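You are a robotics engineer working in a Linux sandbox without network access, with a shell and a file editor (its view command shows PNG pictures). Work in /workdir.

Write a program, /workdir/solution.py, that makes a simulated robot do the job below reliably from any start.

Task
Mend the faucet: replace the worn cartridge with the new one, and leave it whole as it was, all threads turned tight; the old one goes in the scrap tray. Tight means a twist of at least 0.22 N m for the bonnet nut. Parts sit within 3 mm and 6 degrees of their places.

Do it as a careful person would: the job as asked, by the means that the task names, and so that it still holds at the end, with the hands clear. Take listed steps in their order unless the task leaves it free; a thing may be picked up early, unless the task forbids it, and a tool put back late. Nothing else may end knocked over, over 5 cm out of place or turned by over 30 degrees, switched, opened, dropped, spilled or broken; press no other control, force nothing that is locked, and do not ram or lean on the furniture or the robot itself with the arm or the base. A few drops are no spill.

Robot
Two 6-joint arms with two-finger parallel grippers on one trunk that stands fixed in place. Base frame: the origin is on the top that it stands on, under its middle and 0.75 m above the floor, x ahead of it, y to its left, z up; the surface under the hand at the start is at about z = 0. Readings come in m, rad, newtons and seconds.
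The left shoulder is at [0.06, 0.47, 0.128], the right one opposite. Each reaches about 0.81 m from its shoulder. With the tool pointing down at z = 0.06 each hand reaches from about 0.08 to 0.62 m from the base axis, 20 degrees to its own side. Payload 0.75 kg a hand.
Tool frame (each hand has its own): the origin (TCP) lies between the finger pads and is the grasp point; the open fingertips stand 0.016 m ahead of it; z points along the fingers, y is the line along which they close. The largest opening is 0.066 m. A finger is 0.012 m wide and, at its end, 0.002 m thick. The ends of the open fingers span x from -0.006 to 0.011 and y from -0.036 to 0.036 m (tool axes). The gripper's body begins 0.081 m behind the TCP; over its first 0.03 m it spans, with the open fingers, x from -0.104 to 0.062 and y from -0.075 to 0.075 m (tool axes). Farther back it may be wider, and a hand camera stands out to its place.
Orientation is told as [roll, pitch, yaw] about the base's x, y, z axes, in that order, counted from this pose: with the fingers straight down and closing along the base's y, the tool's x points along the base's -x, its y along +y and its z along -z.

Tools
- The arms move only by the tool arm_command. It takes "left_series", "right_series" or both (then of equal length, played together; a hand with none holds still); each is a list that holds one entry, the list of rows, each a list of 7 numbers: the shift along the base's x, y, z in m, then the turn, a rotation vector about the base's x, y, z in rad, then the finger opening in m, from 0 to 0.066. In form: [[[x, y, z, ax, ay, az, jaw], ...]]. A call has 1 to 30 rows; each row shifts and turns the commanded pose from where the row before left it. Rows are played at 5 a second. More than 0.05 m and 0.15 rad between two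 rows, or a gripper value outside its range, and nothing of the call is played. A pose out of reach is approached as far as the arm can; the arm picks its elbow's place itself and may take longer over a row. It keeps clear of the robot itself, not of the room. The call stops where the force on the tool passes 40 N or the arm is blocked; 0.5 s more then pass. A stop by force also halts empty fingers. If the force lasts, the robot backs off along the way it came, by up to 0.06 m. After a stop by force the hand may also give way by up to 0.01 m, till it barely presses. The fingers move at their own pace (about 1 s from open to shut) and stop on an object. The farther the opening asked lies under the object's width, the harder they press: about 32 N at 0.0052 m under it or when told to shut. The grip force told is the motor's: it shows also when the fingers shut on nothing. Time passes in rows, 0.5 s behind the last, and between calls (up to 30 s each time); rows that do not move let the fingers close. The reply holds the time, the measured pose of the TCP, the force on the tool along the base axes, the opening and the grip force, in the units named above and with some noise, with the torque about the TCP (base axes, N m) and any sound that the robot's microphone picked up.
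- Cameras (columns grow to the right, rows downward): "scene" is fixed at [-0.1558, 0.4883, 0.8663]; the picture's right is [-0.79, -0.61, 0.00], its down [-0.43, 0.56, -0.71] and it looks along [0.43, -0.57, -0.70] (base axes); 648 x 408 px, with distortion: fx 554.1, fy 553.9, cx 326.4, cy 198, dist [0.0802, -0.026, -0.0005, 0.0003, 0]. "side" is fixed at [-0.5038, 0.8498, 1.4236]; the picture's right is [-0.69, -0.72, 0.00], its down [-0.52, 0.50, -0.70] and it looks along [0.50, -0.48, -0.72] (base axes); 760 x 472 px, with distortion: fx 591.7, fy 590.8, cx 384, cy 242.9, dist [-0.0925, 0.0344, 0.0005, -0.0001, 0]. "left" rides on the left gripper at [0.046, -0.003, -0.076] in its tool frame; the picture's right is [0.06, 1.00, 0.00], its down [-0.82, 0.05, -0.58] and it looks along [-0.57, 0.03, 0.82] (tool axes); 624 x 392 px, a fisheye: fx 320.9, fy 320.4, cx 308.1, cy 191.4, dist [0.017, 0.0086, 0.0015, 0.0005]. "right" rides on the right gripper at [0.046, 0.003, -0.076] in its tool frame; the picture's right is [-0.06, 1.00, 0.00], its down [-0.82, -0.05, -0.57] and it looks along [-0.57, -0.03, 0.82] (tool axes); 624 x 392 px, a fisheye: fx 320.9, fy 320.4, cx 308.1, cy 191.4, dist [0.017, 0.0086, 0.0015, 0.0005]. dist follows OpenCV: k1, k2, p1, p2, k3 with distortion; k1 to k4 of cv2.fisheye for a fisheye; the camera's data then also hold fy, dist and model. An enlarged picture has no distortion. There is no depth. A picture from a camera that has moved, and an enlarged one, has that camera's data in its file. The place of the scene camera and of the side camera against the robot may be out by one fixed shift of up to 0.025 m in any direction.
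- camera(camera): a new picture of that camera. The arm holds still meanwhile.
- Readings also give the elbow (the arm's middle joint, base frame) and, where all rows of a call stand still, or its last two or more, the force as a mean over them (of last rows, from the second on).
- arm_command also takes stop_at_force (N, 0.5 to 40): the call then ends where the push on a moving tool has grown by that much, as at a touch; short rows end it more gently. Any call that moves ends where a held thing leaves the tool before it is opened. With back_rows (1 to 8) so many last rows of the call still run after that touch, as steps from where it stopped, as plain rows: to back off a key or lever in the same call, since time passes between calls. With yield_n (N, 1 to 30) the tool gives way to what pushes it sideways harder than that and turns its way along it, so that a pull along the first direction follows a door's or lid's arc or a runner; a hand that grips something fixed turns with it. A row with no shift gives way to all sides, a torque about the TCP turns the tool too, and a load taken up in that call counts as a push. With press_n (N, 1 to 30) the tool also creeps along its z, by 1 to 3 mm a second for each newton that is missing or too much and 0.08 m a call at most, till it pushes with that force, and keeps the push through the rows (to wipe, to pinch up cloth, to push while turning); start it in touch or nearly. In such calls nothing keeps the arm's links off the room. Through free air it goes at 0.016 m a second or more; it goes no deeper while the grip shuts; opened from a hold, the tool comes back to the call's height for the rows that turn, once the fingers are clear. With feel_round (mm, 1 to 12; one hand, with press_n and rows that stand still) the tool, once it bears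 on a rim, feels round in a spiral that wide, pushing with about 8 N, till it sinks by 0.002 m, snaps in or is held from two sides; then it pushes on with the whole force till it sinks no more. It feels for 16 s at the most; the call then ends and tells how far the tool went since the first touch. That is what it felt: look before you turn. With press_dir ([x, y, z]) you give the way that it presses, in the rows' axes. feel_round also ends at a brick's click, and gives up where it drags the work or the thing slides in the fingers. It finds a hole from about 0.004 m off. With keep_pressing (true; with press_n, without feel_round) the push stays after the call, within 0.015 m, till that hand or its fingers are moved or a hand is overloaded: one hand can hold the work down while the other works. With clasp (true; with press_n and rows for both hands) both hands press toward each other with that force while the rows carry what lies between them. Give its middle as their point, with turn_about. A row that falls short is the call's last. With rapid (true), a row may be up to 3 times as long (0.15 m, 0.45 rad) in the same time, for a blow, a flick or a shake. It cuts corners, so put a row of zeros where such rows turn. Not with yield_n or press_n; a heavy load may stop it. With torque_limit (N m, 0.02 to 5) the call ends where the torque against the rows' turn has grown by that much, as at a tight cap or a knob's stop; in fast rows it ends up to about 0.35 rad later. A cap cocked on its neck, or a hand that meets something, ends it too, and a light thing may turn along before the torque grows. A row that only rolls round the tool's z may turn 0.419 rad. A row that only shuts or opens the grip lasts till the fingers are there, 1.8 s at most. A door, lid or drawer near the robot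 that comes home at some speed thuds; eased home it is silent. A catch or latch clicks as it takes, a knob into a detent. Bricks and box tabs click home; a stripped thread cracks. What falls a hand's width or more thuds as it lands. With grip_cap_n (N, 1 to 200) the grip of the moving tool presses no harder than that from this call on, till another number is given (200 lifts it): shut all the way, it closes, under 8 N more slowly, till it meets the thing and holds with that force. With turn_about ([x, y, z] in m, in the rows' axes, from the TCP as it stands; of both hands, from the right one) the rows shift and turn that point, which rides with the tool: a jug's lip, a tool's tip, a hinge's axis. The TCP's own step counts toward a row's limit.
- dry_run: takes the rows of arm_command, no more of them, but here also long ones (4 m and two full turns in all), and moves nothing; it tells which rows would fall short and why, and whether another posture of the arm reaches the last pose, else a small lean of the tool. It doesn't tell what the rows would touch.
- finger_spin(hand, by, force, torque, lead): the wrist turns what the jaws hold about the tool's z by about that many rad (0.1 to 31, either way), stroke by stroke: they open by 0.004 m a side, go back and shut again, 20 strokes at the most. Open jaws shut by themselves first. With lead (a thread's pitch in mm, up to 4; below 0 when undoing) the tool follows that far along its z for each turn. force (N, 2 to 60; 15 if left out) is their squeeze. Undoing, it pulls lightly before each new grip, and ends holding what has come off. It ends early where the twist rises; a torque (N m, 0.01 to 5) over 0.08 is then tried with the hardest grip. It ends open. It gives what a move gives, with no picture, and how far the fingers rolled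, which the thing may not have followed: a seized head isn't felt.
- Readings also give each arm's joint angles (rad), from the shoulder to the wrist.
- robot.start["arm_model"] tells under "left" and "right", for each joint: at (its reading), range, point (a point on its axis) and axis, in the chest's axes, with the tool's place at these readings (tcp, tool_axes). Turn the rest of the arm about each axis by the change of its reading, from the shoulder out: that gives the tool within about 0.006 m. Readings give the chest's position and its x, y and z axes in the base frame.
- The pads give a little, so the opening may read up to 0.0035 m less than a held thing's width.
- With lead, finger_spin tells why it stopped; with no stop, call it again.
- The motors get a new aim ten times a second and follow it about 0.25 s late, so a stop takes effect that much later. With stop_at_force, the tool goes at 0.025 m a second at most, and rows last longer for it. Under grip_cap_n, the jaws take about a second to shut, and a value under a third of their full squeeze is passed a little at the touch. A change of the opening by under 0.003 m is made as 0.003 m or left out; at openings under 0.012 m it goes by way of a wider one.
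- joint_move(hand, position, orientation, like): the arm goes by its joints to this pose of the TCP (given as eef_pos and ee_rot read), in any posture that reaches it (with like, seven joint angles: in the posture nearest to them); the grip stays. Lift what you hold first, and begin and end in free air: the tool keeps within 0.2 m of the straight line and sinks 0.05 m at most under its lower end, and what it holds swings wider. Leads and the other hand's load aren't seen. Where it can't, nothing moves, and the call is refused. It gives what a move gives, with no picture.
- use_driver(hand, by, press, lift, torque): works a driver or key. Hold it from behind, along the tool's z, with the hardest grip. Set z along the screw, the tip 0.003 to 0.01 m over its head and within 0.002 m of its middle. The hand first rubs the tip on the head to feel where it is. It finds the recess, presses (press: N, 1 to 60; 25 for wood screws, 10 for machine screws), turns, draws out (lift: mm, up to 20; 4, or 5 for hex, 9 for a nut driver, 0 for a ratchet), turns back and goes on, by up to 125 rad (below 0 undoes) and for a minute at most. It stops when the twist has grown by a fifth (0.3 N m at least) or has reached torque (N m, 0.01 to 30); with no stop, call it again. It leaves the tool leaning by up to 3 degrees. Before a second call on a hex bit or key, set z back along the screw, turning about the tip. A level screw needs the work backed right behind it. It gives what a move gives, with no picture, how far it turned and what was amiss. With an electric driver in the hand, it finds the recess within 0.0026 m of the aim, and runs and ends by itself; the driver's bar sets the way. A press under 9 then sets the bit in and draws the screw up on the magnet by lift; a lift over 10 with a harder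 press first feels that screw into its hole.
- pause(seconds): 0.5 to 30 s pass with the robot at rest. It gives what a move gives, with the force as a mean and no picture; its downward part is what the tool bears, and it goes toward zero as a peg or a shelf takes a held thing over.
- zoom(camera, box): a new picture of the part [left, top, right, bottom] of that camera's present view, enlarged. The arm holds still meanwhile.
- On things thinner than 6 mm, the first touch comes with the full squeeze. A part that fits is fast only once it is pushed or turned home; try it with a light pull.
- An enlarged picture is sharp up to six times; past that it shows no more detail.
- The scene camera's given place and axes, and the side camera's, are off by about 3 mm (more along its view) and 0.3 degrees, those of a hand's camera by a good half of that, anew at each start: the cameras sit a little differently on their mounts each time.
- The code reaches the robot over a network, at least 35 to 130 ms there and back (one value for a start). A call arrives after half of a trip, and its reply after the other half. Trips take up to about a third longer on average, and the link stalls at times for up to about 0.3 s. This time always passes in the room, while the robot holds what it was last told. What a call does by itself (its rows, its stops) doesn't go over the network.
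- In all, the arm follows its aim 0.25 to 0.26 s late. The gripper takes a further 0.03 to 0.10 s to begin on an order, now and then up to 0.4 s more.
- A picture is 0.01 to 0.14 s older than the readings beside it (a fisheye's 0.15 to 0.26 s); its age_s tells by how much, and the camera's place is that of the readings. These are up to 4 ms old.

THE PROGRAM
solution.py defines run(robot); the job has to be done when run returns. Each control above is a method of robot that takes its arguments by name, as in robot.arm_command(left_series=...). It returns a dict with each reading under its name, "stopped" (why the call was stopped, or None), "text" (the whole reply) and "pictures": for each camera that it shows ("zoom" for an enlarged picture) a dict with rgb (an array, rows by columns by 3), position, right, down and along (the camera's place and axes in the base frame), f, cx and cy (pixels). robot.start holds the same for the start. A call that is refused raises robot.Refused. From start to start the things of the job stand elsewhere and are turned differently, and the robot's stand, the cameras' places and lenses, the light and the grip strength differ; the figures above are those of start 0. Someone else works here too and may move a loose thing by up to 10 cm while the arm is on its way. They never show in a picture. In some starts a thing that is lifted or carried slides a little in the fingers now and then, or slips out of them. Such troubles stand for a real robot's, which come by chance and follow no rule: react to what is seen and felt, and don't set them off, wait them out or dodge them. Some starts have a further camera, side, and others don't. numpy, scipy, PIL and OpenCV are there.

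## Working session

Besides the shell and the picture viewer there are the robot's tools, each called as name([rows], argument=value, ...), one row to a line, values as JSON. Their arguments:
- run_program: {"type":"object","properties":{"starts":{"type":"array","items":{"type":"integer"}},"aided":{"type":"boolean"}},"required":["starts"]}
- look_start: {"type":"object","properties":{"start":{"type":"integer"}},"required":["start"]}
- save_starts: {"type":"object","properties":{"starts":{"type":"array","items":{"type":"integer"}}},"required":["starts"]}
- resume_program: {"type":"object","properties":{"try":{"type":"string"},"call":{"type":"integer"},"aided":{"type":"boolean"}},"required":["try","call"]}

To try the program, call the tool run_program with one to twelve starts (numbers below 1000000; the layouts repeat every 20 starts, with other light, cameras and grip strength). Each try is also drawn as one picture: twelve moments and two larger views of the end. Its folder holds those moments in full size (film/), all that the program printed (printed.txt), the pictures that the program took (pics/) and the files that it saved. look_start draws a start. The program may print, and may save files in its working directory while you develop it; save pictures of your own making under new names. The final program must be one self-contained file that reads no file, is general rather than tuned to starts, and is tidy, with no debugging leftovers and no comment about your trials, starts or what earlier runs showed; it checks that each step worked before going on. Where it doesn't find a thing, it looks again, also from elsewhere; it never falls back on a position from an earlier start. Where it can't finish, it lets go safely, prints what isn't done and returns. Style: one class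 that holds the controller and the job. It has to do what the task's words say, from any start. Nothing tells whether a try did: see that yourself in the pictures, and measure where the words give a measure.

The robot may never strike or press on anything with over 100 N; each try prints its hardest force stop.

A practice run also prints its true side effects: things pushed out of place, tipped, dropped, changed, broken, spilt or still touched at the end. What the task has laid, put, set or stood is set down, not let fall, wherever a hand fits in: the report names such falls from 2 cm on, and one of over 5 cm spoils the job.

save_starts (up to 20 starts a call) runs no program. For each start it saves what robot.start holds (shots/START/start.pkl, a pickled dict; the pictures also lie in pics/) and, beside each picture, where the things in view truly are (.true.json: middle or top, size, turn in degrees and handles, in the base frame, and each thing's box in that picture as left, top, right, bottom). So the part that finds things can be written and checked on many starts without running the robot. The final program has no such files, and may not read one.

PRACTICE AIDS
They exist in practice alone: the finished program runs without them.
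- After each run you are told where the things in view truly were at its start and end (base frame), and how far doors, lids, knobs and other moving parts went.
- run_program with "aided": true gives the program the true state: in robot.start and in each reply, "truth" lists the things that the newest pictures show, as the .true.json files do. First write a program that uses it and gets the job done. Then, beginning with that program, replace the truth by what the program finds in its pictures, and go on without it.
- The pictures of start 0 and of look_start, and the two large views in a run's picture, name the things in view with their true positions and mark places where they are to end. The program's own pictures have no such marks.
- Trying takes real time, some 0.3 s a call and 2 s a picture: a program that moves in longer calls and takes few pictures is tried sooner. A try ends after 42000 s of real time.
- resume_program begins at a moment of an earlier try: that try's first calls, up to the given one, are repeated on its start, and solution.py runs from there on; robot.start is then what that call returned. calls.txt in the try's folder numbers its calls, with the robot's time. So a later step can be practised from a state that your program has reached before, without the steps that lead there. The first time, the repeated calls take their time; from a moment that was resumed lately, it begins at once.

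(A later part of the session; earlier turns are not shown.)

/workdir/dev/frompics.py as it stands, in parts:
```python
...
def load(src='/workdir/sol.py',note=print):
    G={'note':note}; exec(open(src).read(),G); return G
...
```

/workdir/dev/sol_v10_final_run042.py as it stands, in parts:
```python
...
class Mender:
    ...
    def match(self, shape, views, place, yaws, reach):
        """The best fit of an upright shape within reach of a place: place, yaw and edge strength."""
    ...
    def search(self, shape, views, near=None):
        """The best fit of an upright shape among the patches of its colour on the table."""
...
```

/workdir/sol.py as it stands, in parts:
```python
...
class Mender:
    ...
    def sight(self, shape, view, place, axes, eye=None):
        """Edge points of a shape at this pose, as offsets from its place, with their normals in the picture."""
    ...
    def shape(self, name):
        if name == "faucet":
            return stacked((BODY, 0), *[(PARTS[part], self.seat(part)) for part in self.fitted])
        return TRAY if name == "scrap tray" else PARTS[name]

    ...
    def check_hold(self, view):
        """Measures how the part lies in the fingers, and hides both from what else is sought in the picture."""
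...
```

run_program(starts=[115], aided=true)

```text
start 115: the program ran to its end; ended at 799 s after 621 calls; force stops 0; side effects: none; picture: runs/043_start115/film.png
truly, at the start (base frame, m): spare faucet middle [0.327, -0.041, 0.05], turned -109.0 degrees; new cartridge middle [0.349, 0.217, 0.042], turned 77.0 degrees; trim dome middle [0.355, -0.05, 0.105], turned -109.0 degrees; mixer lever middle [0.33, -0.042, 0.144], turned -109.0 degrees; scrap tray top [0.366, -0.295, 0.004], turned -95.0 degrees; scrap tray middle [0.366, -0.295, 0.013], turned -95.0 degrees; parts tray middle [0.36, 0.199, 0.005], turned -92.0 degrees; faucet leaflet middle [0.57, 0.018, 0.133], turned -88.0 degrees
truly, at the end (base frame, m): spare faucet middle [0.329, -0.048, 0.05], turned -113.0 degrees; new cartridge middle [0.357, -0.06, 0.104], turned 46.0 degrees; trim dome middle [0.357, -0.06, 0.105], turned -109.0 degrees; bonnet nut middle [0.357, -0.06, 0.102], turned 160.0 degrees; mixer lever middle [0.332, -0.049, 0.144], turned -114.0 degrees; worn cartridge middle [0.365, -0.293, 0.042], turned -138.0 degrees; scrap tray top [0.366, -0.295, 0.004], turned -95.0 degrees; orange t-shirt middle [0.436, 0.453, 0.036], its own corners (two of the hem, then the upper outer ends) [[0.44, 0.374, 0.005], [0.432, 0.446, 0.005], [0.534, 0.502, 0.005], [0.359, 0.398, 0.005]], the middle of its top edge [0.459, 0.537, 0.009], 21% lying open; washing tub middle [0.445, 0.45, 0.035], turned -90.0 degrees; scrap tray middle [0.366, -0.295, 0.013], turned -95.0 degrees; parts tray middle [0.36, 0.199, 0.005], turned -92.0 degrees
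The nut is tight at 0.36 N m.
```

```bash
cd /workdir; python3 -c "
import cv2,numpy as np
im=[cv2.imread(f'runs/042_start115/pics/{n}_left.png') for n in (361,376,407,461)]
cv2.imwrite('dev/v115.png',np.vstack([np.hstack(im[:2]),np.hstack(im[2:])]))"; awk 'NR>=296 && NR<=367' runs/042_start115/calls.txt | awk '{printf "%s:%s:%s ", $1,$2,substr($4,1,3)}'; echo; grep -n -E 'put_on|# ' runs/043_start115/out.txt | sed -n '/# new cartridge/,/seated new/p' | cut -c1-190 | head -70
```

```text
296:409.3:arm 297:410.3:arm 298:411.3:arm 299:412.3:arm 300:413.3:arm 301:414.4:arm 302:415.1:arm 303:416.0:arm 304:416.8:arm 305:417.6:arm 306:418.4:arm 307:419.1:arm 308:420.0:arm 309:420.8:arm 310:421.6:arm 311:422.9:arm 312:424.1:arm 313:425.4:arm 314:426.6:arm 315:427.7:arm 316:428.9:arm 317:429.0:cam 318:430.5:arm 319:430.6:cam 320:433.0:arm 321:435.6:arm 322:437.0:arm 323:437.1:cam 324:438.1:arm 325:439.1:arm 326:440.1:arm 327:441.1:arm 328:442.1:arm 329:442.9:arm 330:443.7:arm 331:444.5:arm 332:445.3:arm 333:446.7:arm 334:447.9:arm 335:449.4:arm 336:452.1:arm 337:452.2:cam 338:453.8:arm 339:454.8:arm 340:455.8:arm 341:456.7:arm 342:457.7:arm 343:458.7:arm 344:459.7:arm 345:476.7:arm 346:477.7:arm 347:478.7:arm 348:479.7:arm 349:480.9:arm 350:481.9:arm 351:498.7:arm 352:499.7:arm 353:500.7:arm 354:505.4:arm 355:506.4:arm 356:507.4:arm 357:508.4:arm 358:509.4:arm 359:510.3:arm 360:512.1:arm 361:513.7:arm 362:515.4:arm 363:516.9:arm 364:518.5:arm 365:519.7:arm 366:519.8:cam 367:521.0:arm 
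363:    # new cartridge [351.3 219.    3.9] 0.0 0.46
373:    # miss [-0.2  0.9 -0.2]
379:    # hold new cartridge [-5.6 -0.8 -0. ] [ 1.3 -7.  -0.1] 0.33
380:    # faucet [357.7 -56.6  -0.7] -20.5 0.35
381:335 l move<put_on<fit p=[347.5 -41.  188.2] z=[  7.9 -11.1] yaw=-62.4 F=[-8.2, 13.9, -6.8] Tz=-0.03 o=0.0217 
392:    # left [-1.2  0.3 13.6]
393:346 l put_on<fit<attempt p=[356.4 -57.5 144.4] z=[  8.2 -11.5] yaw=-60.6 F=[4.2, -7.4, 15.3] Tz=0.0 o=0.0213 
394:347 l put_on<fit<attempt p=[356.3 -57.4 144.3] z=[  8.3 -11.7] yaw=-60.6 F=[2.9, -5.5, 16.5] Tz=0.03 o=0.0213 
395:348 l put_on<fit<attempt p=[356.3 -57.5 144.1] z=[  8.3 -11.7] yaw=-60.6 F=[-3.2, 5.6, 10.8] Tz=0.0 o=0.0213 
396:349 l put_on<fit<attempt p=[356.5 -57.5 143.8] z=[  8.4 -11.8] yaw=-60.6 F=[0.6, -0.6, 19.0] Tz=0.02 o=0.0213 
397:350 l put_on<fit<attempt p=[356.5 -57.4 143.7] z=[  8.5 -12. ] yaw=-60.7 F=[0.4, -0.3, 19.4] Tz=0.03 o=0.0213 
398:351 l put_on<fit<attempt p=[356.9 -58.  138.6] z=[  5.1 -12.7] yaw=-74.6 F=[-2.4, 3.1, 11.2] Tz=0.03 o=0.0217 
399:352 l put_on<fit<attempt p=[356.8 -58.1 137.2] z=[  5.  -12.9] yaw=-75.1 F=[1.4, -3.5, 18.3] Tz=-0.08 o=0.0217 
400:353 l put_on<fit<attempt p=[356.9 -57.9 132.9] z=[  5.  -12.8] yaw=-75.2 F=[2.9, -3.3, 16.5] Tz=-0.04 o=0.0217 
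401:354 l put_on<fit<attempt p=[356.9 -57.8 132.8] z=[  5. -13.] yaw=-75.2 F=[2.7, -4.8, 17.9] Tz=-0.02 o=0.0217 
402:355 l put_on<fit<attempt p=[356.9 -57.8 132.8] z=[  5.1 -13.1] yaw=-75.2 F=[1.7, -2.0, 19.5] Tz=-0.02 o=0.0217 
403:356 l put_on<fit<attempt p=[356.7 -57.8 132.7] z=[  5.1 -13.2] yaw=-75.1 F=[0.6, -1.6, 20.6] Tz=-0.05 o=0.0217 
404:357 l put_on<fit<attempt p=[356.7 -57.7 132.7] z=[  5.2 -13.3] yaw=-75.2 F=[0.7, 1.4, 21.3] Tz=-0.03 o=0.0217 
405:358 l put_on<fit<attempt p=[356.7 -57.7 132.7] z=[  5.3 -13.4] yaw=-75.1 F=[-0.3, 0.7, 23.4] Tz=-0.04 o=0.0217 
406:359 l put_on<fit<attempt p=[356.7 -57.7 132.6] z=[  5.3 -13.6] yaw=-75.2 F=[0.0, 0.5, 23.8] Tz=-0.02 o=0.0217 
407:360 l put_on<fit<attempt p=[356.7 -57.7 132.6] z=[  5.3 -13.6] yaw=-75.2 F=[-0.9, 0.6, 24.5] Tz=-0.04 o=0.0217 
408:361 l put_on<fit<attempt p=[356.6 -57.8 132.4] z=[  5.4 -13.8] yaw=-75.2 F=[-1.2, 2.3, 27.2] Tz=0.0 o=0.0217 
409:362 l put_on<fit<attempt p=[356.8 -58.  131.9] z=[  5.6 -14.1] yaw=-75.2 F=[0.1, -0.6, 28.2] Tz=-0.01 o=0.0217 
410:363 l put_on<fit<attempt p=[357.  -58.2 131. ] z=[  5.6 -14.3] yaw=-75.3 F=[0.7, -0.8, 28.4] Tz=-0.02 o=0.0217 
411:364 l put_on<fit<attempt p=[356.8 -58.7 130.2] z=[  5.7 -14.4] yaw=-75.2 F=[1.1, -1.6, 29.0] Tz=0.0 o=0.0217 
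412:365 l put_on<fit<attempt p=[357.2 -59.  129.1] z=[  5.7 -14.6] yaw=-75.2 F=[-0.2, -0.5, 29.0] Tz=-0.03 o=0.0217 
413:366 l put_on<fit<attempt p=[357.2 -59.  129.1] z=[  5.7 -14.6] yaw=-75.2 F=[-2.6, 2.5, 28.5] Tz=0.0 o=0.0217 
414:367 l put_on<fit<attempt p=[356.9 -59.4 128. ] z=[  5.7 -14.7] yaw=-75.2 F=[-0.6, 1.7, 29.9] Tz=-0.02 o=0.0217 
415:368 l put_on<fit<attempt p=[356.9 -59.4 127.7] z=[  5.7 -14.7] yaw=-75.2 F=[-0.7, 1.4, 34.1] Tz=-0.05 o=0.0217 
416:    # home [-0.8 -1.7 -3.3]
435:    # faucet [356.1 -55.7   0.5] -22.4 0.36
436:    # seated new cartridge [-0.4  0.2 -0.8] 0.0 0.35
```

View /workdir/dev/v115.png

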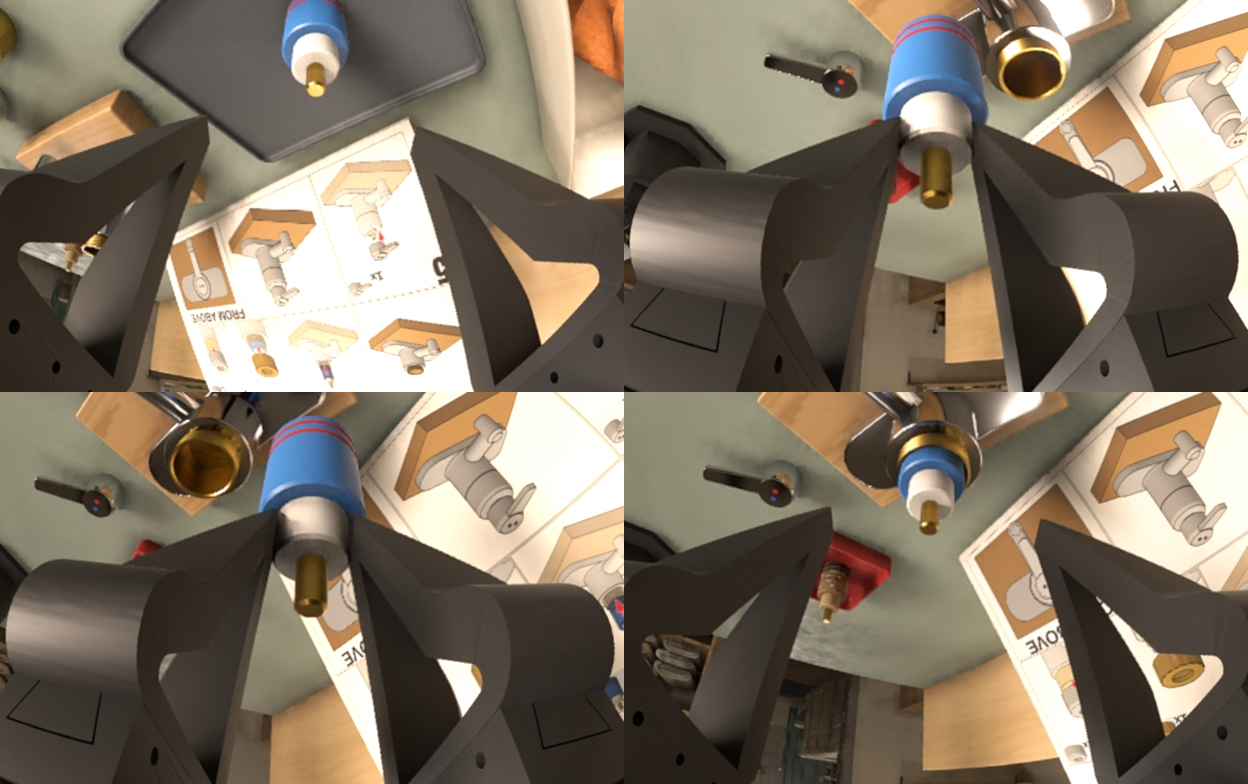

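```bash
cd /workdir; sed -n 358,392p runs/043_start115/out.txt | cut -c1-330; ls dev/*.py | tr '\n' ' '; ls runs/*/log.pkl | wc -l; df -h /workdir | tail -1
```

```text
    # scrap tray [ 366.8 -296.8   -0.5] 174.9 0.41
317 r move<travel<stand_aside p=[ 240.6 -478.3  287.8] z=[1.6 0.1] yaw=0.3 F=[3.3, 1.1, 3.0] Tz=-0.02 o=0.0657 
318 l move<travel<find p=[328.2 239.  196.3] z=[ 15.2 -12.9] yaw=-40.6 F=[-4.4, 3.8, -1.9] Tz=-0.04 o=0.0661 
319 l move<travel<find p=[334.3 231.3 137.7] z=[ 15.9 -14. ] yaw=-41.1 F=[0.6, 0.0, 3.4] Tz=-0.02 o=0.0661 
320 cam left |faucet [329, -46, 50] -112 0 |new [349, 217, 42] 77 0 |dome [172, -58, 17] -89 0 |nut [143, -151, 12] -173 0 |lever [248, -187, 18] -90 0 |worn [365, -293, 42] -138 0
    # new cartridge [351.3 219.    3.9] 0.0 0.46
321 l move<take<fit p=[347.2 222.1 103.7] z=[ 15.3 -13. ] yaw=-40.9 F=[-2.5, 2.3, 1.1] Tz=0.0 o=0.0661 
322 l move<steer<descend p=[349.4 218.9  99.5] z=[ 15.5 -13.4] yaw=-40.7 F=[-0.3, 0.1, 2.5] Tz=-0.08 o=0.0661 
323 l move<steer<descend p=[350.7 219.2  93.3] z=[ 15.4 -13.6] yaw=-40.7 F=[0.0, -1.0, 4.3] Tz=-0.07 o=0.0661 
324 l move<steer<descend p=[350.9 220.7  88. ] z=[ 15.7 -13.3] yaw=-40.7 F=[0.1, -1.1, 4.6] Tz=0.01 o=0.0661 
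325 l move<steer<descend p=[351.  220.3  82.3] z=[ 15.8 -13.4] yaw=-40.7 F=[0.2, 0.3, 3.6] Tz=0.01 o=0.0661 
326 l move<steer<descend p=[349.4 219.8  78.8] z=[ 15.7 -13.4] yaw=-40.7 F=[2.7, 0.2, 3.9] Tz=0.02 o=0.0661 
327 l move<steer<descend p=[349.9 219.9  75.7] z=[ 15.6 -13.3] yaw=-40.7 F=[1.3, -0.2, 2.5] Tz=0.02 o=0.0661 
328 l move<steer<descend p=[348.6 218.9  72.3] z=[ 15.3 -13.7] yaw=-41.0 F=[1.2, -0.4, 2.9] Tz=-0.05 o=0.0661 
329 l move<steer<descend p=[350.8 220.6  71.2] z=[ 15.6 -13.4] yaw=-40.5 F=[0.7, 0.2, 3.2] Tz=0.05 o=0.0661 
    # miss [-0.2  0.9 -0.2]
330 l grip<close_on<take p=[350.7 221.1  70.7] z=[ 15.7 -13.2] yaw=-40.6 F=[-1.4, 0.2, 5.0] Tz=0.02 o=0.0217 
331 l move<fit<attempt p=[347.4 224.   88.4] z=[ 14.1 -12.4] yaw=-40.9 F=[0.6, -1.5, -6.0] Tz=0.0 o=0.0217 
332 l move<travel<find p=[348.8 223.1 203.9] z=[ 14.5 -12.5] yaw=-40.5 F=[1.5, -0.7, -4.9] Tz=-0.01 o=0.0217 
333 l move<travel<find p=[393.5   4.1 204.1] z=[ 10.6 -18.7] yaw=-60.3 F=[-8.4, 11.2, -5.7] Tz=0.02 o=0.0217 
334 cam left |faucet [329, -46, 50] -112 0 |new [393, -1, 176] 57 2 |dome [172, -58, 17] -89 0 |nut [143, -151, 12] -173 0 |lever [248, -187, 18] -90 0 |worn [365, -293, 42] -138 0
    # hold new cartridge [-5.6 -0.8 -0. ] [ 1.3 -7.  -0.1] 0.33
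    # faucet [357.7 -56.6  -0.7] -20.5 0.35
335 l move<put_on<fit p=[347.5 -41.  188.2] z=[  7.9 -11.1] yaw=-62.4 F=[-8.2, 13.9, -6.8] Tz=-0.03 o=0.0217 
336 l move<steer<descend p=[354.3 -53.4 181.3] z=[  8.1 -11.2] yaw=-61.6 F=[-2.8, 4.0, -0.6] Tz=0.03 o=0.0217 
337 l move<steer<descend p=[356.2 -54.2 174.8] z=[  7.9 -10.9] yaw=-60.9 F=[-1.4, 2.8, 1.3] Tz=0.02 o=0.0217 
338 l move<steer<descend p=[359.1 -57.4 166. ] z=[  7.9 -11.2] yaw=-60.1 F=[1.3, -3.0, 0.1] Tz=0.05 o=0.0217 
339 l move<steer<descend p=[359.  -59.3 160.3] z=[  8.1 -11.7] yaw=-60.3 F=[7.9, -11.4, 7.6] Tz=0.0 o=0.0217 
340 l move<steer<descend p=[358.4 -58.6 158. ] z=[  8.5 -12.2] yaw=-60.3 F=[8.6, -14.3, 9.7] Tz=-0.02 o=0.0217 
341 l move<steer<descend p=[357.9 -57.9 154.9] z=[  8.2 -11.9] yaw=-60.4 F=[5.2, -10.4, 8.6] Tz=0.02 o=0.0217 
342 l move<steer<descend p=[357.7 -57.7 151.1] z=[  8.1 -11.7] yaw=-60.4 F=[6.3, -11.8, 10.7] Tz=0.02 o=0.0217 
343 l move<steer<descend p=[356.5 -57.1 145.3] z=[  8.  -11.3] yaw=-60.6 F=[-6.0, 9.8, -0.6] Tz=0.02 o=0.0217 
344 l move<steer<descend p=[356.3 -57.1 145.2] z=[  8.1 -11.3] yaw=-60.6 F=[0.8, -2.2, 8.5] Tz=-0.02 o=0.0217 
345 l move<steer<descend p=[356.5 -57.5 144.6] z=[  8.1 -11.4] yaw=-60.6 F=[3.3, -6.2, 16.0] Tz=0.0 o=0.0213 
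    # left [-1.2  0.3 13.6]
dev/c1.py dev/c2.py dev/c3.py dev/c4.py dev/c5.py dev/c6.py dev/c7.py dev/c8.py dev/cache.py dev/calib.py dev/d1.py dev/d10.py dev/d11.py dev/d2.py dev/d3.py dev/d4.py dev/d5.py dev/d6.py dev/d7.py dev/d8.py dev/d9.py dev/e1.py dev/e10.py dev/e11.py dev/e2.py dev/e3.py dev/e4.py dev/e5.py dev/e6.py dev/e7.py dev/e8.py dev/e9.py dev/f1.py dev/f2.py dev/f3.py dev/f4.py dev/f5.py dev/f6.py dev/f7.py dev/fitk.py dev/fr.py dev/fr2.py dev/fr3.py dev/frompics.py dev/g0.py dev/g1.py dev/g2.py dev/g3.py dev/g4.py dev/g5.py dev/g6.py dev/holds.py dev/hook.py dev/kin.py dev/leaf.py dev/lib0.py dev/lib1.py dev/mkset.py dev/off.py dev/plot.py dev/pnp.py dev/press.py dev/pulls.py dev/replay.py dev/sc.py dev/sol_v1.py dev/sol_v10.py dev/sol_v10_final_run042.py dev/sol_v2.py dev/sol_v3.py dev/sol_v4.py dev/sol_v5.py dev/sol_v6.py dev/sol_v7.py dev/sol_v8.py dev/sol_v9.py dev/t1.py dev/t10.py dev/t11.py dev/t12.py dev/t13.py dev/t14.py dev/t15.py dev/t16.py dev/t17.py dev/t18.py dev/t19.py dev/t2.py dev/t20.py dev/t3.py dev/t4.py dev/t5.py dev/t6.py dev/t7.py dev/t8.py dev/t9.py dev/yaws.py 29
/dev/vda        252G  8.9G   73G  11% /
```

```bash
cd /workdir; for f in runs/0[1-4]*/out.txt; do grep -B1 -h '# hold new cartridge' $f | paste - - | sed -E 's/.*\|new (\[[^]]*\] [-0-9]+ [0-9]+).*# hold new cartridge/\1 /' | sed "s|^|$(basename $(dirname $f)) |" | cut -c1-150; done | grep -v -- '--' | head -90; cat dev/holds.py
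```

```text
018_start0 [396, -7, 174] 148 2  [-0.4  1.2  1.6] [0.  0.7 0. ] 0.31
018_start16 [281, -13, 181] 76 1  [ 2.4 -0.1  7.9] [0.3 7.8 0. ] 0.29
018_start9 [395, -32, 183] 34 3  [0.5 0.1 1.6] [0.7 1.3 0. ] 0.3
019_start21 [266, 6, 181] 112 1  [-0.8  0.5  0.9] [ 1.   0.5 -0. ] 0.3
019_start25 [349, 26, 189] -29 1  [-1.   0.2  2.4] [ 0.7  0.7 -0. ] 0.31
019_start28 [269, -44, 176] 152 1  [-1.  -0.7  1.9] [ 0.3  0.1 -0. ] 0.32
019_start3 [281, 78, 179] 175 2  [-1.3 -0.1  1.5] [-0.8 -0.5 -0. ] 0.32
019_start30 [256, -36, 181] -30 1  [-0.8  0.1  2.8] [ 0.9  0.7 -0. ] 0.31
019_start31 [334, -15, 180] -3 2  [-1.2 -0.3  0.6] [ 1.1 -0.7  0. ] 0.33
019_start32 [267, -36, 184] -48 2  [4.7 0.5 4. ] [-0.9  9.  -0.1] 0.28
025_start40 [294, -61, 175] 152 1  [0.3 1.1 2.7] [ 0.4  1.3 -0. ] 0.3
025_start41 [261, 7, 182] 111 1  [-0.7  0.2  1.6] [-0.1  0.2 -0. ] 0.32
025_start43 [166, 39, 183] 174 1  [-0.4  0.4 -0.4] [-0.8 -0.8 -0. ] 0.31
025_start45 [347, 22, 187] -29 2  [-0.8  0.3  1.5] [ 1.1  0.1 -0. ] 0.3
025_start48 [233, 123, 202] 163 0  [-0.1  0.1  1.5] [-0.4  1.2  0. ] 0.33
025_start48 [151, -79, 182] -43 1  [-0.   1.4  3.5] [-0.1 -0.6 -0. ] 0.31
027_start0 [215, 72, 205] 145 0  [-0.4 -0.  -0.5] [-0.2 -0.5  0. ] 0.31
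027_start0 [401, -10, 179] 0 2  [-1.   1.1  0.9] [-0.   0.4  0. ] 0.28
027_start16 [87, 152, 188] 5 90  [-0.3  0.9 -1.1] [ 0.6 -0.3 -0. ] 0.51
027_start16 [231, 213, 88] -10 2  [-0.  -0.8  0.4] [-0.1  0.2  0. ] 0.33
027_start16     # hold new cartridge [-0.9  0.   2.6] [0.4 0.3 0. ] 0.3	
027_start42 [209, 232, 186] -147 90  [-1.6 -0.   2.1] [ 0.  -0.9 -0. ] 0.29
027_start42 [259, 161, 282] -78 1  [-2.3  0.6 -2.8] [-0.3 -4.9  0. ] 0.37
027_start42 [276, 44, 177] -149 0  [ 0.9 -0.1  2.3] [-0.1  0.1 -0. ] 0.34
027_start50 [250, 119, 192] -45 90  [ 0.5 -0.8 -0.2] [ 0.  -1.2 -0. ] 0.3
027_start50 [265, 160, 276] 145 2  [-1.1  0.8  4. ] [-0.8  0.3 -0. ] 0.34
027_start50 [361, 17, 184] 81 1  [ 4.5 -0.2  6.8] [ 0.9 10.   0.1] 0.27
027_start50 [360, 22, 183] 105 1  [0.5 0.3 1.2] [ 0.3  0.2 -0. ] 0.29
028_start44 [241, -71, 189] 113 2  [-2.4  0.1  2.3] [-0.8 -1.6 -0. ] 0.29
028_start46 [240, -92, 181] 122 3  [0.7 0.2 2. ] [-0.6  1.6 -0. ] 0.31
028_start47 [149, -57, 184] 136 2  [-1.8  0.7  0.3] [-0.9 -0.9 -0. ] 0.3
028_start54 [259, 18, 181] 68 1  [-1.   0.6  3.4] [0.2 0.8 0. ] 0.3
028_start55 [389, 6, 176] 57 2  [-5.4 -0.9  0.5] [ 0.9 -7.6 -0.1] 0.31
028_start57 [350, 49, 184] -113 1  [-1.3  0.2  2.8] [-0.4  0.2 -0. ] 0.34
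028_start58 [382, 14, 182] 144 2  [-1.4  0.   2.8] [1.3 0.  0. ] 0.27
028_start62 [283, 42, 176] -156 1  [-1.   1.3  1.3] [-0.3 -0.6 -0. ] 0.31
031_start100 [295, -62, 178] 151 2  [ 1.  -0.2  0.6] [-0.1  0.5  0. ] 0.28
041_start18 [208, 69, 188] -22 90  [0.1 0.2 1.5] [0.  0.2 0. ] 0.38
041_start18 [257, 158, 274] -64 1  [ 0.8 -0.2  5.6] [-0.2  2.  -0. ] 0.37
041_start18 [279, -45, 177] -124 1  [-0.4 -0.2  1.6] [ 0.  -1.4 -0. ] 0.33
041_start5 [250, 58, 197] 31 89  [-1.6  0.1 -0.9] [ 0.  -1.3 -0. ] 0.32
041_start5 [191, 136, 82] 77 1  [ 0.7 -0.9  0.6] [-0.2  0.5 -0. ] 0.32
041_start5     # hold new cartridge [-0.5 -0.1  0.4] [ 0.2  0.6 -0. ] 0.29	
043_start115 [393, -1, 176] 57 2  [-5.6 -0.8 -0. ] [ 1.3 -7.  -0.1] 0.33
import sys,glob,re
for d in sorted(sum([glob.glob(f'/workdir/runs/{p}*') for p in sys.argv[1:]],[])):
    try: L=open(d+'/out.txt').read().split('\n')
    except: continue
    o=[]
    for l in L:
        if '# hold' in l:
            a,b=[[float(x) for x in t.split()] for t in re.findall(r'\[([^]]*)\]',l)]; n=l.split()[2][:3]; sc=float(l.split()[-1])
            o.append(n+(f'({a[0]:.0f},{a[2]:.0f},{b[1]:.0f}d,{sc})' if abs(a[0])>2.6 or abs(a[2])>3.2 or abs(b[1])>3.5 or sc<.25 else ''))
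        if 'TROUBLE' in l: o.append('!'+l.split('TROUBLE')[1][:28])
    print(d.split('/')[-1],' '.join(o[:24]))
```

```bash
cd /workdir; cat dev/replay.py; echo ------; cat dev/off.py; echo ------; cat dev/g2.py | head -60; ls runs/*/log.pkl | tr '\n' ' '; ls runs/028_start55 runs/028_start55/pics | head -30; ls dev/*.pkl dev/*.npz 2>/dev/null | head -30
```

```text
"""offline replay of a run with the current sol.py + dev class; calls back after each look"""
import sys,pickle,os; sys.path.insert(0,'/workdir')
import numpy as np
def replay(run,on_look=None,upto=10**9,src=None,quiet=True):
    code=open(src or f'/workdir/runs/{run}/solution.py').read().split('import pickle as _pk')[0]
    G={'note':(lambda *a:0) if quiet else print}; exec(code,G)
    L=pickle.load(open(f'/workdir/runs/{run}/log.pkl','rb'))
    class End(BaseException): pass
    class R:
        start=L[0][2]; Refused=type('Refused',(Exception,),{}); i=0
        def __getattr__(s,n):
            def f(**k):
                s.i+=1
                if s.i>=len(L) or s.i>upto: raise End()
                assert L[s.i][0]==n,(s.i,n,L[s.i][0]); return L[s.i][2]
            return f
    r=R(); m=G.get('Dev',G['Mender'])(r); m.G=G; look=m.look; m.log=L
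    def lk(h):
        before=dict(m.held); v=look(h); v['i']=r.i; v['truth']={t['name']:t for t in L[r.i][2].get('truth',[]) if 'centre' in t}
        if on_look: on_look(m,v,before)
        return v
    m.look=lk
    try: m.work()
    except (End,KeyError): pass
    return m
------
import sys,pickle,time,os; sys.path.insert(0,'/workdir')
from sol import *
import warnings; warnings.simplefilter("ignore"); os.path.exists("/workdir/m1.png") and os.remove("/workdir/m1.png")
np.set_printoptions(precision=4,suppress=True,linewidth=200)
class Fake:
    def __init__(s,st): s.start=st
    def camera(s,camera): return s.r
def load(run,calib=True,n=22):
    L=pickle.load(open(f'/workdir/runs/{run}/log.pkl','rb')); f=Fake(L[0][2]); m=Mender(f); V=[]
    for i,(nm,k,r) in enumerate(L):
        if 'left_eef_pos' in r: m.now=r
        if nm=='camera' and k['camera'] in SIDE:
            f.r=r; v=m.look(k['camera']); v['i']=i; v['now']=m.now; v['truth']={t['name']:t for t in r.get('truth',[]) if 'centre' in t}; V.append(v)
    m.T={t['name']:t for t in L[0][2].get('truth',[]) if 'centre' in t}
    c=f'/workdir/runs/{run}/cal.pkl'
    if calib:
        if os.path.exists(c): m.error=pickle.load(open(c,'rb'))
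        else: m.calibrate(V[:n]); pickle.dump(m.error,open(c,'wb'))
    return m,V
def mont(ims,cols,w=None,out='/workdir/m1.png'):
    import mont as M; M.mont([np.ascontiguousarray(i[...,::-1]) if i.ndim==3 else np.dstack([i]*3) for i in ims],out,cols,w)
def fingers(V):
    for h in SIDE:
        W=[v for v in V[:22] if v['hand']==h]; g=np.array([cv2.blur(v['rgb'].max(2),(3,3)) for v in W]); top=np.sort(g,0)[-2]
        clear=cv2.erode((top>.6*np.median(g[:,:100])).astype(np.float32),np.ones((9,9)))
        for v in V:
            if v['hand']==h and v['now'][h+'_opening']>.06: v['clear']=clear
def draw(m,shape,v,p,R,k=2,pad=15,im=None):
    pts,uv,n=m.sight(shape,v,p,R); im=cv2.resize(v['rgb'],None,fx=k,fy=k,interpolation=cv2.INTER_CUBIC)
    for u in uv: cv2.circle(im,tuple(int(x) for x in ((u+.5)*k-.5)*16),16,(0,255,0),-1,cv2.LINE_AA,4)
    if not len(uv): return im[:50,:50]
    a=((uv.min(0)-pad)*k).clip(0).astype(int); b=((uv.max(0)+pad)*k).astype(int); return im[a[1]:b[1],a[0]:b[0]]
def sq(im,n=300):
    k=n/max(im.shape[:2]); im=cv2.resize(im,None,fx=k,fy=k,interpolation=cv2.INTER_AREA if k<1 else cv2.INTER_CUBIC); o=np.zeros((n,n,3),np.uint8); o[:im.shape[0],:im.shape[1]]=im[:n,:n]; return o
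def grid(r,st,dims=(0,1)):
    a=np.arange(-r,r+1e-9,st); g=np.zeros((len(a)**len(dims),3)); g[:,list(dims)]=np.array(list(itertools.product(a,repeat=len(dims)))); return g
def ready(run,cal=None):
    m,V=load(cal or run); e=m.error; m.calibrate=lambda v:0; m.study(V[:22])
    if cal: m2,V=load(run,False); m.T=m2.T
    for v in V: v['clear']=m.clear[v['hand']]
    return m,V
def ringmap(m,V,poses,rs,zs,solids=[],middle=[]):
    a=np.linspace(0,2*np.pi,90,endpoint=False); out=np.zeros((len(zs),len(rs)))
    for v,(p,R) in zip(V,poses):
        eye,E=m.camera_pose(v)
        for i,z in enumerate(zs):
            P=np.dstack([np.outer(rs,np.cos(a)),np.outer(rs,np.sin(a)),np.full((len(rs),90),z)])+np.r_[middle or [0,0],0]; T=np.c_[-np.sin(a),np.cos(a),0*a]
            u=m.pixels(v,(P@R.T+p-eye)@E); t=unit(m.pixels(v,((P+1e-4*T)@R.T+p-eye)@E)-u); e=m.sample(m.edge_map(v,0),u)*m.sample(v['clear'],u)[...,None]
            out[i]+=(e[...,0]*(t[...,1]**2-t[...,0]**2)-e[...,1]*2*t[...,0]*t[...,1]).mean(1)/len(V)
    return out
def peaks(a,rs,zs,n=8):
    a=a.astype(np.float32); pk=np.argwhere(a==cv2.dilate(a,np.ones((7,5)))); pk=sorted(map(tuple,pk),key=lambda c:-a[c])[:n]
    return ' '.join(f'({rs[j]*1000:.1f},{zs[i]*1000:.1f}):{a[i,j]:.2f}' for i,j in pk)
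def heat(a,n=400): return sq(np.dstack([(a[::-1]/a.max()*255).clip(0).astype(np.uint8)]*3),n)
def full(run):
    import re
    m,V=ready(run); L=open(f'/workdir/runs/{run}/out.txt').read(); m.text=L
    he=[float(x) for x in re.findall(r"np.float64\(([-\d.e]+)\)",[l for l in L.split('\n') if "# {'left'" in l][0])[:2]]
    m.height_error=dict(zip(SIDE,he)); return m,V
------
"""seek on the cached states; usage: g2.py src pattern..."""
from g0 import *
from multiprocessing import Pool
src=sys.argv[1]
def one(f):
    cv2.setNumThreads(1)
    log=[]; G=load(src,note=lambda *a:log.append(a)); m,S=state(G,f); name=S['name']; T=S['truth']; P=G['PARTS'][name]
    t=time.process_time()
    try: p,R=m.seek(name)
    except RuntimeError as e: return f'{f[6:-4]} {e} '+str([(l[-2],l[-1]) for l in log])
    top=max(z for *_,z in P['solids'])
    c=p+R@([-0.026,0,0.018] if name=='lever' else [0,0,{'dome':.0165}.get(name,top/2)])
    tilt=np.degrees(np.arccos(R[2,2].clip(-1,1)))
    d=(c-T['centre'])*1000
    return f"{f[6:-4]:18s} {name[:6]} {'ok ' if np.linalg.norm(d)<13 and abs(tilt-T['tilt'])<12 else 'BAD'} d {d.round(0)} tilt {tilt:.0f}/{T['tilt']} x_z {R[2,0]:.2f} yaw {np.degrees(np.arctan2(R[1,0],R[0,0])):.0f}/{T['yaw']} {time.process_time()-t:.0f}s "+' '.join(f'{l[-2]:.0f}:{l[-1]:.2f}' for l in log if l[0]=='spot')
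if __name__=='__main__':
    F=sorted(f for p in sys.argv[2:] for f in glob.glob(f'cache/{p}*.pkl'))
    with Pool(2) as p:
        for r in p.imap(one,F): print(r,flush=True)
runs/031_start100/log.pkl runs/032_start100/log.pkl runs/034_start100/log.pkl runs/034_start101/log.pkl runs/034_start103/log.pkl runs/034_start105/log.pkl runs/034_start106/log.pkl runs/034_start107/log.pkl runs/035_start100/log.pkl runs/035_start101/log.pkl runs/035_start103/log.pkl runs/035_start105/log.pkl runs/035_start106/log.pkl runs/035_start107/log.pkl runs/036_start106/log.pkl runs/037_start106/log.pkl runs/038_start106/log.pkl runs/039_start101/log.pkl runs/039_start102/log.pkl runs/039_start104/log.pkl runs/039_start108/log.pkl runs/039_start109/log.pkl runs/039_start54/log.pkl runs/040_start102/log.pkl runs/041_start11/log.pkl runs/041_start18/log.pkl runs/041_start2/log.pkl runs/041_start5/log.pkl runs/043_start115/log.pkl runs/028_start55:
calls.txt
film
film.png
out.txt
pics
printed.txt
solution.py

runs/028_start55/pics:
000_left.json
000_left.png
000_right.json
000_right.png
000_scene.json
000_scene.png
000_side.json
000_side.png
005_left.json
005_left.png
007_left.json
007_left.png
010_left.json
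010_left.png
012_left.json
012_left.png
014_left.json
014_left.png
017_left.json
017_left.png
```

```bash
cd /workdir/dev; cat > h1.py <<'EOF'
"""collect hold pictures of upright-taken parts: picture, intrinsics, nominal hold"""
import glob,re,json,pickle,sys,os
sys.path.insert(0,'/workdir')
import numpy as np
D=[]
for d in sorted(glob.glob('/workdir/runs/0[1-9]*')):
    try: L=open(d+'/out.txt').read().split('\n')
    except: continue
    pics=sorted(p for p in glob.glob(d+'/pics/*.png') if not os.path.basename(p).startswith('000'))
    cams=[i for i,l in enumerate(L) if re.match(r'\d+ cam ',l)]
    if len(pics)!=len(cams): continue
    for k,i in enumerate(cams):
        if i+1<len(L) and '# hold' in L[i+1]:
            name=re.match(r'\s*# hold ([a-z ]+) \[',L[i+1]).group(1)
            # the grip before it, with no other look in between
            j=i-1
            while j>0 and 'grip<' not in L[j] and ' cam ' not in L[j]: j-=1
            if 'grip<close_on' not in L[j]: continue
            z=np.radians([float(x) for x in re.search(r' z=\[([^]]*)\]',L[j]).group(1).split()])
            yaw=np.radians(float(re.search(r'yaw=([-\d.]+)',L[j]).group(1)))
            lean=np.arcsin(z@[np.cos(yaw),np.sin(yaw)])
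            a,b=[[float(x) for x in t.split()] for t in re.findall(r'\[([^]]*)\]',L[i+1])]
            D.append(dict(run=os.path.basename(d),pic=pics[k],hand=L[i].split()[2],name=name,lean=lean,old=(a,b,float(L[i+1].split()[-1])),line=L[i]))
pickle.dump(D,open('holdset.pkl','wb'))
import collections
print(collections.Counter(x['name'] for x in D))
for n in ('new cartridge','worn cartridge','nut','dome','lever'):
    print(n,[(x['run'][:3]+'_'+x['run'][9:],x['old'][0][0],x['old'][1][1],x['old'][2]) for x in D if x['name']==n and (abs(x['old'][1][1])>3.5 or abs(x['old'][0][0])>3.5 or x['old'][2]<.23)])
print(open(D[0]['pic'][:-4]+'.json').read())
for r in ('031_start100','041_start18','043_start115'):
    s=pickle.load(open(f'/workdir/runs/{r}/log.pkl','rb'))[0][2]
    from scipy.spatial.transform import Rotation
    for h in('left','right'):
        A=Rotation.from_euler('xyz',s[h+'_ee_rot']).as_matrix()@np.diag([-1,1,-1.]); p=s['pictures'][h]
        print(r,h,(A.T@(np.array(p['position'])-s[h+'_eef_pos'])).round(4),(A.T@p['along']).round(3),(A.T@p['right']).round(3))
EOF
python3 h1.py
```

```text
Counter({'lever': 60, 'dome': 54, 'nut': 54, 'new cartridge': 33, 'worn cartridge': 25})
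new cartridge [('018_16', 2.4, 7.8, 0.29), ('019_32', 4.7, 9.0, 0.28), ('027_50', 4.5, 10.0, 0.27), ('028_55', -5.4, -7.6, 0.31), ('043_115', -5.6, -7.0, 0.33)]
worn cartridge [('018_16', -3.6, -0.3, 0.3), ('018_9', -5.2, -4.8, 0.35), ('019_28', -12.7, -7.7, 0.26), ('025_40', -3.8, -3.0, 0.35), ('025_41', -4.9, -4.6, 0.29), ('025_48', -4.9, -1.4, 0.25), ('028_44', -6.2, -0.2, 0.26), ('028_46', -3.8, -5.2, 0.35)]
nut [('018_16', -3.4, -11.7, 0.41), ('028_58', -3.3, -10.1, 0.34)]
dome []
lever [('019_32', -0.8, -3.8, 0.48)]
{"position": [0.1627, -0.0906, 0.1516], "right": [0.065, 0.9977, 0.0198], "down": [0.8363, -0.0654, 0.5444], "along": [0.5443, -0.0188, -0.8387], "f": 320.9, "cx": 308.1, "cy": 191.4, "fy": 320.4, "dist": [0.017, 0.0086, 0.0015, 0.0005], "model": "fisheye", "age_s": 0.19}
031_start100 left [ 0.0465 -0.0023 -0.0756] [-0.573  0.033  0.819] [ 0.058  0.998 -0.   ]
031_start100 right [ 0.0461  0.0032 -0.0758] [-0.574 -0.035  0.818] [-0.061  0.998 -0.   ]
041_start18 left [ 0.0469 -0.0039 -0.0753] [-0.574  0.034  0.818] [0.06  0.998 0.001]
041_start18 right [ 0.0474  0.0023 -0.0756] [-0.572 -0.033  0.819] [-0.058  0.998 -0.   ]
043_start115 left [ 0.0471 -0.0021 -0.0754] [-0.575  0.036  0.818] [ 0.061  0.998 -0.001]
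043_start115 right [ 0.0464  0.0038 -0.0759] [-0.574 -0.032  0.818] [-0.059  0.998 -0.002]
```

```bash
cd /workdir/dev; cat > h2.py <<'EOF'
import pickle,json,sys,os,warnings
warnings.simplefilter('ignore')
import numpy as np,cv2
np.set_printoptions(precision=1,suppress=True,linewidth=200)
D=pickle.load(open('/workdir/dev/holdset.pkl','rb'))
def load(src):
    G={'note':lambda *a:G['log'].append(a),'log':[]}; exec(open(src).read(),G); return G
def setup(G,x):
    M=G['Mender']; m=M.__new__(M); h=x['hand']; s=G['SIDE'][h]; j=json.load(open(x['pic'][:-4]+'.json'))
    al=G['unit'](np.array([-.574,.034*s,.818])); ri=np.array([.06*s,.998,0]); ri=G['unit'](ri-al*(ri@al)); C=np.c_[ri,np.cross(al,ri),al]
    A=G['facing'](0,x['lean']); part=G['PARTS'][x['name']]
    here=part['grip']*G['UP']-0.012*abs(np.sin(x['lean']))*A[:,2]
    m.pose=lambda hand:(here,A); m.camera_pose=lambda v:(here+A@[.0468,-.003*s,-.0755],A@C); m.edge_maps=[]
    rgb=cv2.imread(x['pic'])[...,::-1].copy()
    v=dict(hand=h,rgb=rgb,focus=np.array([j['f'],j['fy']]),centre=np.array([j['cx'],j['cy']]),dist=j['dist'],clear=np.ones(rgb.shape[:2],np.float32),edges={})
    m.held={h:(x['name'],A.T@-here,A.T)}
    return m,v,here,A
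def draw(m,shape,v,p,R,k=3,box=(230,0,400,230)):
    pts,uv,n=m.sight(shape,dict(v,clear=np.ones_like(v['clear'])),p,R); im=cv2.resize(v['rgb'],None,fx=k,fy=k,interpolation=cv2.INTER_CUBIC)
    for u in uv: cv2.circle(im,tuple(int(x) for x in ((u+.5)*k-.5)*16),20,(0,255,0),-1,cv2.LINE_AA,4)
    return im[box[1]*k:box[3]*k,box[0]*k:box[2]*k,::-1]
def fit(G,x):
    m,v,here,A=setup(G,x); G['log'].clear(); m.check_hold(dict(v)); _,o,i=m.held[x['hand']]
    return m,v,here+A@o,A@i,G['log'][-1]
if __name__=='__main__':
    G=load(sys.argv[1]); name=sys.argv[2]; ims=[]
    for x in D:
        if x['name']!=name: continue
        m,v,p,R,l=fit(G,x); tag=x['run'][:3]+'_'+x['run'][9:]
        print(tag,f"lean {np.degrees(x['lean']):.0f}",l[2],l[3],l[4],'old',x['old'],'  <<<' if abs(l[3][1])>3.5 or abs(l[2][0])>3.5 else '')
        if tag in sys.argv[3:]: ims.append(np.vstack([draw(m,G['PARTS'][name],v,p,R,2),draw(m,G['PARTS'][name],v,np.zeros(3),np.eye(3),2)]))
    if ims: cv2.imwrite('/workdir/m1.png',np.hstack(ims))
EOF
python3 h2.py ../sol.py "new cartridge" 018_16 019_32 043_115 028_57 019_21
```

```text
018_0 lean 30 [ 1.7 -0.1 -0.4] [ 0.   0.6 -0. ] 0.31 old ([-0.4, 1.2, 1.6], [0.0, 0.7, 0.0], 0.31) 
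018_16 lean 0 [ 1.1 -2.6  6.8] [-0.   8.2 -0. ] 0.28 old ([2.4, -0.1, 7.9], [0.3, 7.8, 0.0], 0.29)   <<<
018_9 lean 36 [-2.3 -0.9  0.1] [ 0.8  0.8 -0. ] 0.3 old ([0.5, 0.1, 1.6], [0.7, 1.3, 0.0], 0.3) 
019_21 lean -0 [ 3.4 -1.3  1.3] [0.9 1.1 0. ] 0.3 old ([-0.8, 0.5, 0.9], [1.0, 0.5, -0.0], 0.3) 
019_25 lean -0 [-0.  -0.6  0.1] [1. 1. 0.] 0.29 old ([-1.0, 0.2, 2.4], [0.7, 0.7, -0.0], 0.31) 
019_28 lean 15 [ 0.6 -2.3  0.5] [ 0.4 -0.3  0. ] 0.32 old ([-1.0, -0.7, 1.9], [0.3, 0.1, -0.0], 0.32) 
019_3 lean -0 [-2.6 -0.3  0.3] [-0.7 -0.8 -0. ] 0.33 old ([-1.3, -0.1, 1.5], [-0.8, -0.5, -0.0], 0.32) 
019_30 lean 6 [-1.1 -2.2  3.8] [0.5 0.6 0. ] 0.3 old ([-0.8, 0.1, 2.8], [0.9, 0.7, -0.0], 0.31) 
019_31 lean 15 [-2.7 -1.9  0. ] [ 1.1 -0.7  0. ] 0.32 old ([-1.2, -0.3, 0.6], [1.1, -0.7, 0.0], 0.33) 
019_32 lean 9 [ 1.7 -1.  -1.3] [-1.2  1.2 -0. ] 0.28 old ([4.7, 0.5, 4.0], [-0.9, 9.0, -0.1], 0.28) 
025_40 lean 27 [-0.8 -0.4  2.4] [ 0.1  1.9 -0. ] 0.3 old ([0.3, 1.1, 2.7], [0.4, 1.3, -0.0], 0.3) 
025_41 lean 0 [-2.3 -1.6  1.3] [-0.   0.2 -0. ] 0.32 old ([-0.7, 0.2, 1.6], [-0.1, 0.2, -0.0], 0.32) 
025_43 lean 0 [-1.7  2.7 -3.2] [-0.8 -0.8  0. ] 0.31 old ([-0.4, 0.4, -0.4], [-0.8, -0.8, -0.0], 0.31) 
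025_45 lean -0 [-0.1 -1.7  0.6] [ 1.4  0.1 -0. ] 0.3 old ([-0.8, 0.3, 1.5], [1.1, 0.1, -0.0], 0.3) 
025_48 lean 12 [-0.1  1.5  1.5] [-0.  -0.6 -0. ] 0.31 old ([-0.0, 1.4, 3.5], [-0.1, -0.6, -0.0], 0.31) 
027_0 lean 27 [ 0.7 -0.4 -0.2] [ 0.4  0.4 -0. ] 0.28 old ([-1.0, 1.1, 0.9], [-0.0, 0.4, 0.0], 0.28) 
027_16 lean 0 [-1.6 -3.1  1.9] [ 0.5  0.4 -0. ] 0.29 old ([-0.9, 0.0, 2.6], [0.4, 0.3, 0.0], 0.3) 
027_42 lean -0 [ 6.9 -0.7 -4.4] [-0.3 -3.  -0. ] 0.17 old ([0.9, -0.1, 2.3], [-0.1, 0.1, -0.0], 0.34)   <<<
027_50 lean 6 [ 2.6 -1.6  5.5] [0.4 9.7 0. ] 0.27 old ([4.5, -0.2, 6.8], [0.9, 10.0, 0.1], 0.27)   <<<
027_50 lean 6 [-1.2 -0.9  2.4] [-0.2  0.  -0. ] 0.31 old ([-1.0, 0.9, 1.9], [-0.2, -0.4, -0.0], 0.31) 
027_50 lean 6 [ 0.3 -1.3  0.6] [ 0.   0.6 -0. ] 0.29 old ([0.5, 0.3, 1.2], [0.3, 0.2, -0.0], 0.29) 
028_44 lean 21 [-5.4 -0.4  1.6] [-1.1 -1.7 -0. ] 0.3 old ([-2.4, 0.1, 2.3], [-0.8, -1.6, -0.0], 0.29)   <<<
028_46 lean 33 [ 1.  -0.9  2.3] [-0.7  2.5 -0. ] 0.29 old ([0.7, 0.2, 2.0], [-0.6, 1.6, -0.0], 0.31) 
028_47 lean 3 [-1.1 -1.8 -1.5] [-0.6 -0.3 -0. ] 0.27 old ([-1.8, 0.7, 0.3], [-0.9, -0.9, -0.0], 0.3) 
028_54 lean -0 [-1.1 -1.1  3.9] [0.1 0.6 0. ] 0.3 old ([-1.0, 0.6, 3.4], [0.2, 0.8, 0.0], 0.3) 
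028_55 lean 21 [ 7.2 -1.4 -3.2] [-0.9  7.6 -0.1] 0.23 old ([-5.4, -0.9, 0.5], [0.9, -7.6, -0.1], 0.31)   <<<
028_57 lean -0 [1.1 0.4 1.7] [-0.2  0.3 -0. ] 0.33 old ([-1.3, 0.2, 2.8], [-0.4, 0.2, -0.0], 0.34) 
028_58 lean 18 [-1.5 -2.7  1.3] [ 1.4 -0.5  0. ] 0.26 old ([-1.4, 0.0, 2.8], [1.3, 0.0, 0.0], 0.27) 
028_62 lean -0 [ 0.7 -1.2 -2.3] [ 0.1 -0.5  0. ] 0.32 old ([-1.0, 1.3, 1.3], [-0.3, -0.6, -0.0], 0.31) 
031_100 lean 27 [ 1.1 -1.1  1.1] [-0.7  4.5 -0.1] 0.27 old ([1.0, -0.2, 0.6], [-0.1, 0.5, 0.0], 0.28)   <<<
041_18 lean 18 [-1.2 -1.1  1.4] [-0.  -1.4 -0. ] 0.33 old ([-0.4, -0.2, 1.6], [0.0, -1.4, -0.0], 0.33) 
041_5 lean 0 [ 8.7  1.3 10. ] [ 0.1 -1.1 -0. ] 0.1 old ([-0.5, -0.1, 0.4], [0.2, 0.6, -0.0], 0.29)   <<<
043_115 lean 21 [-5.  -0.9 -0.3] [ 1.5 -6.9 -0.1] 0.33 old ([-5.6, -0.8, -0.0], [1.3, -7.0, -0.1], 0.33)   <<<
```

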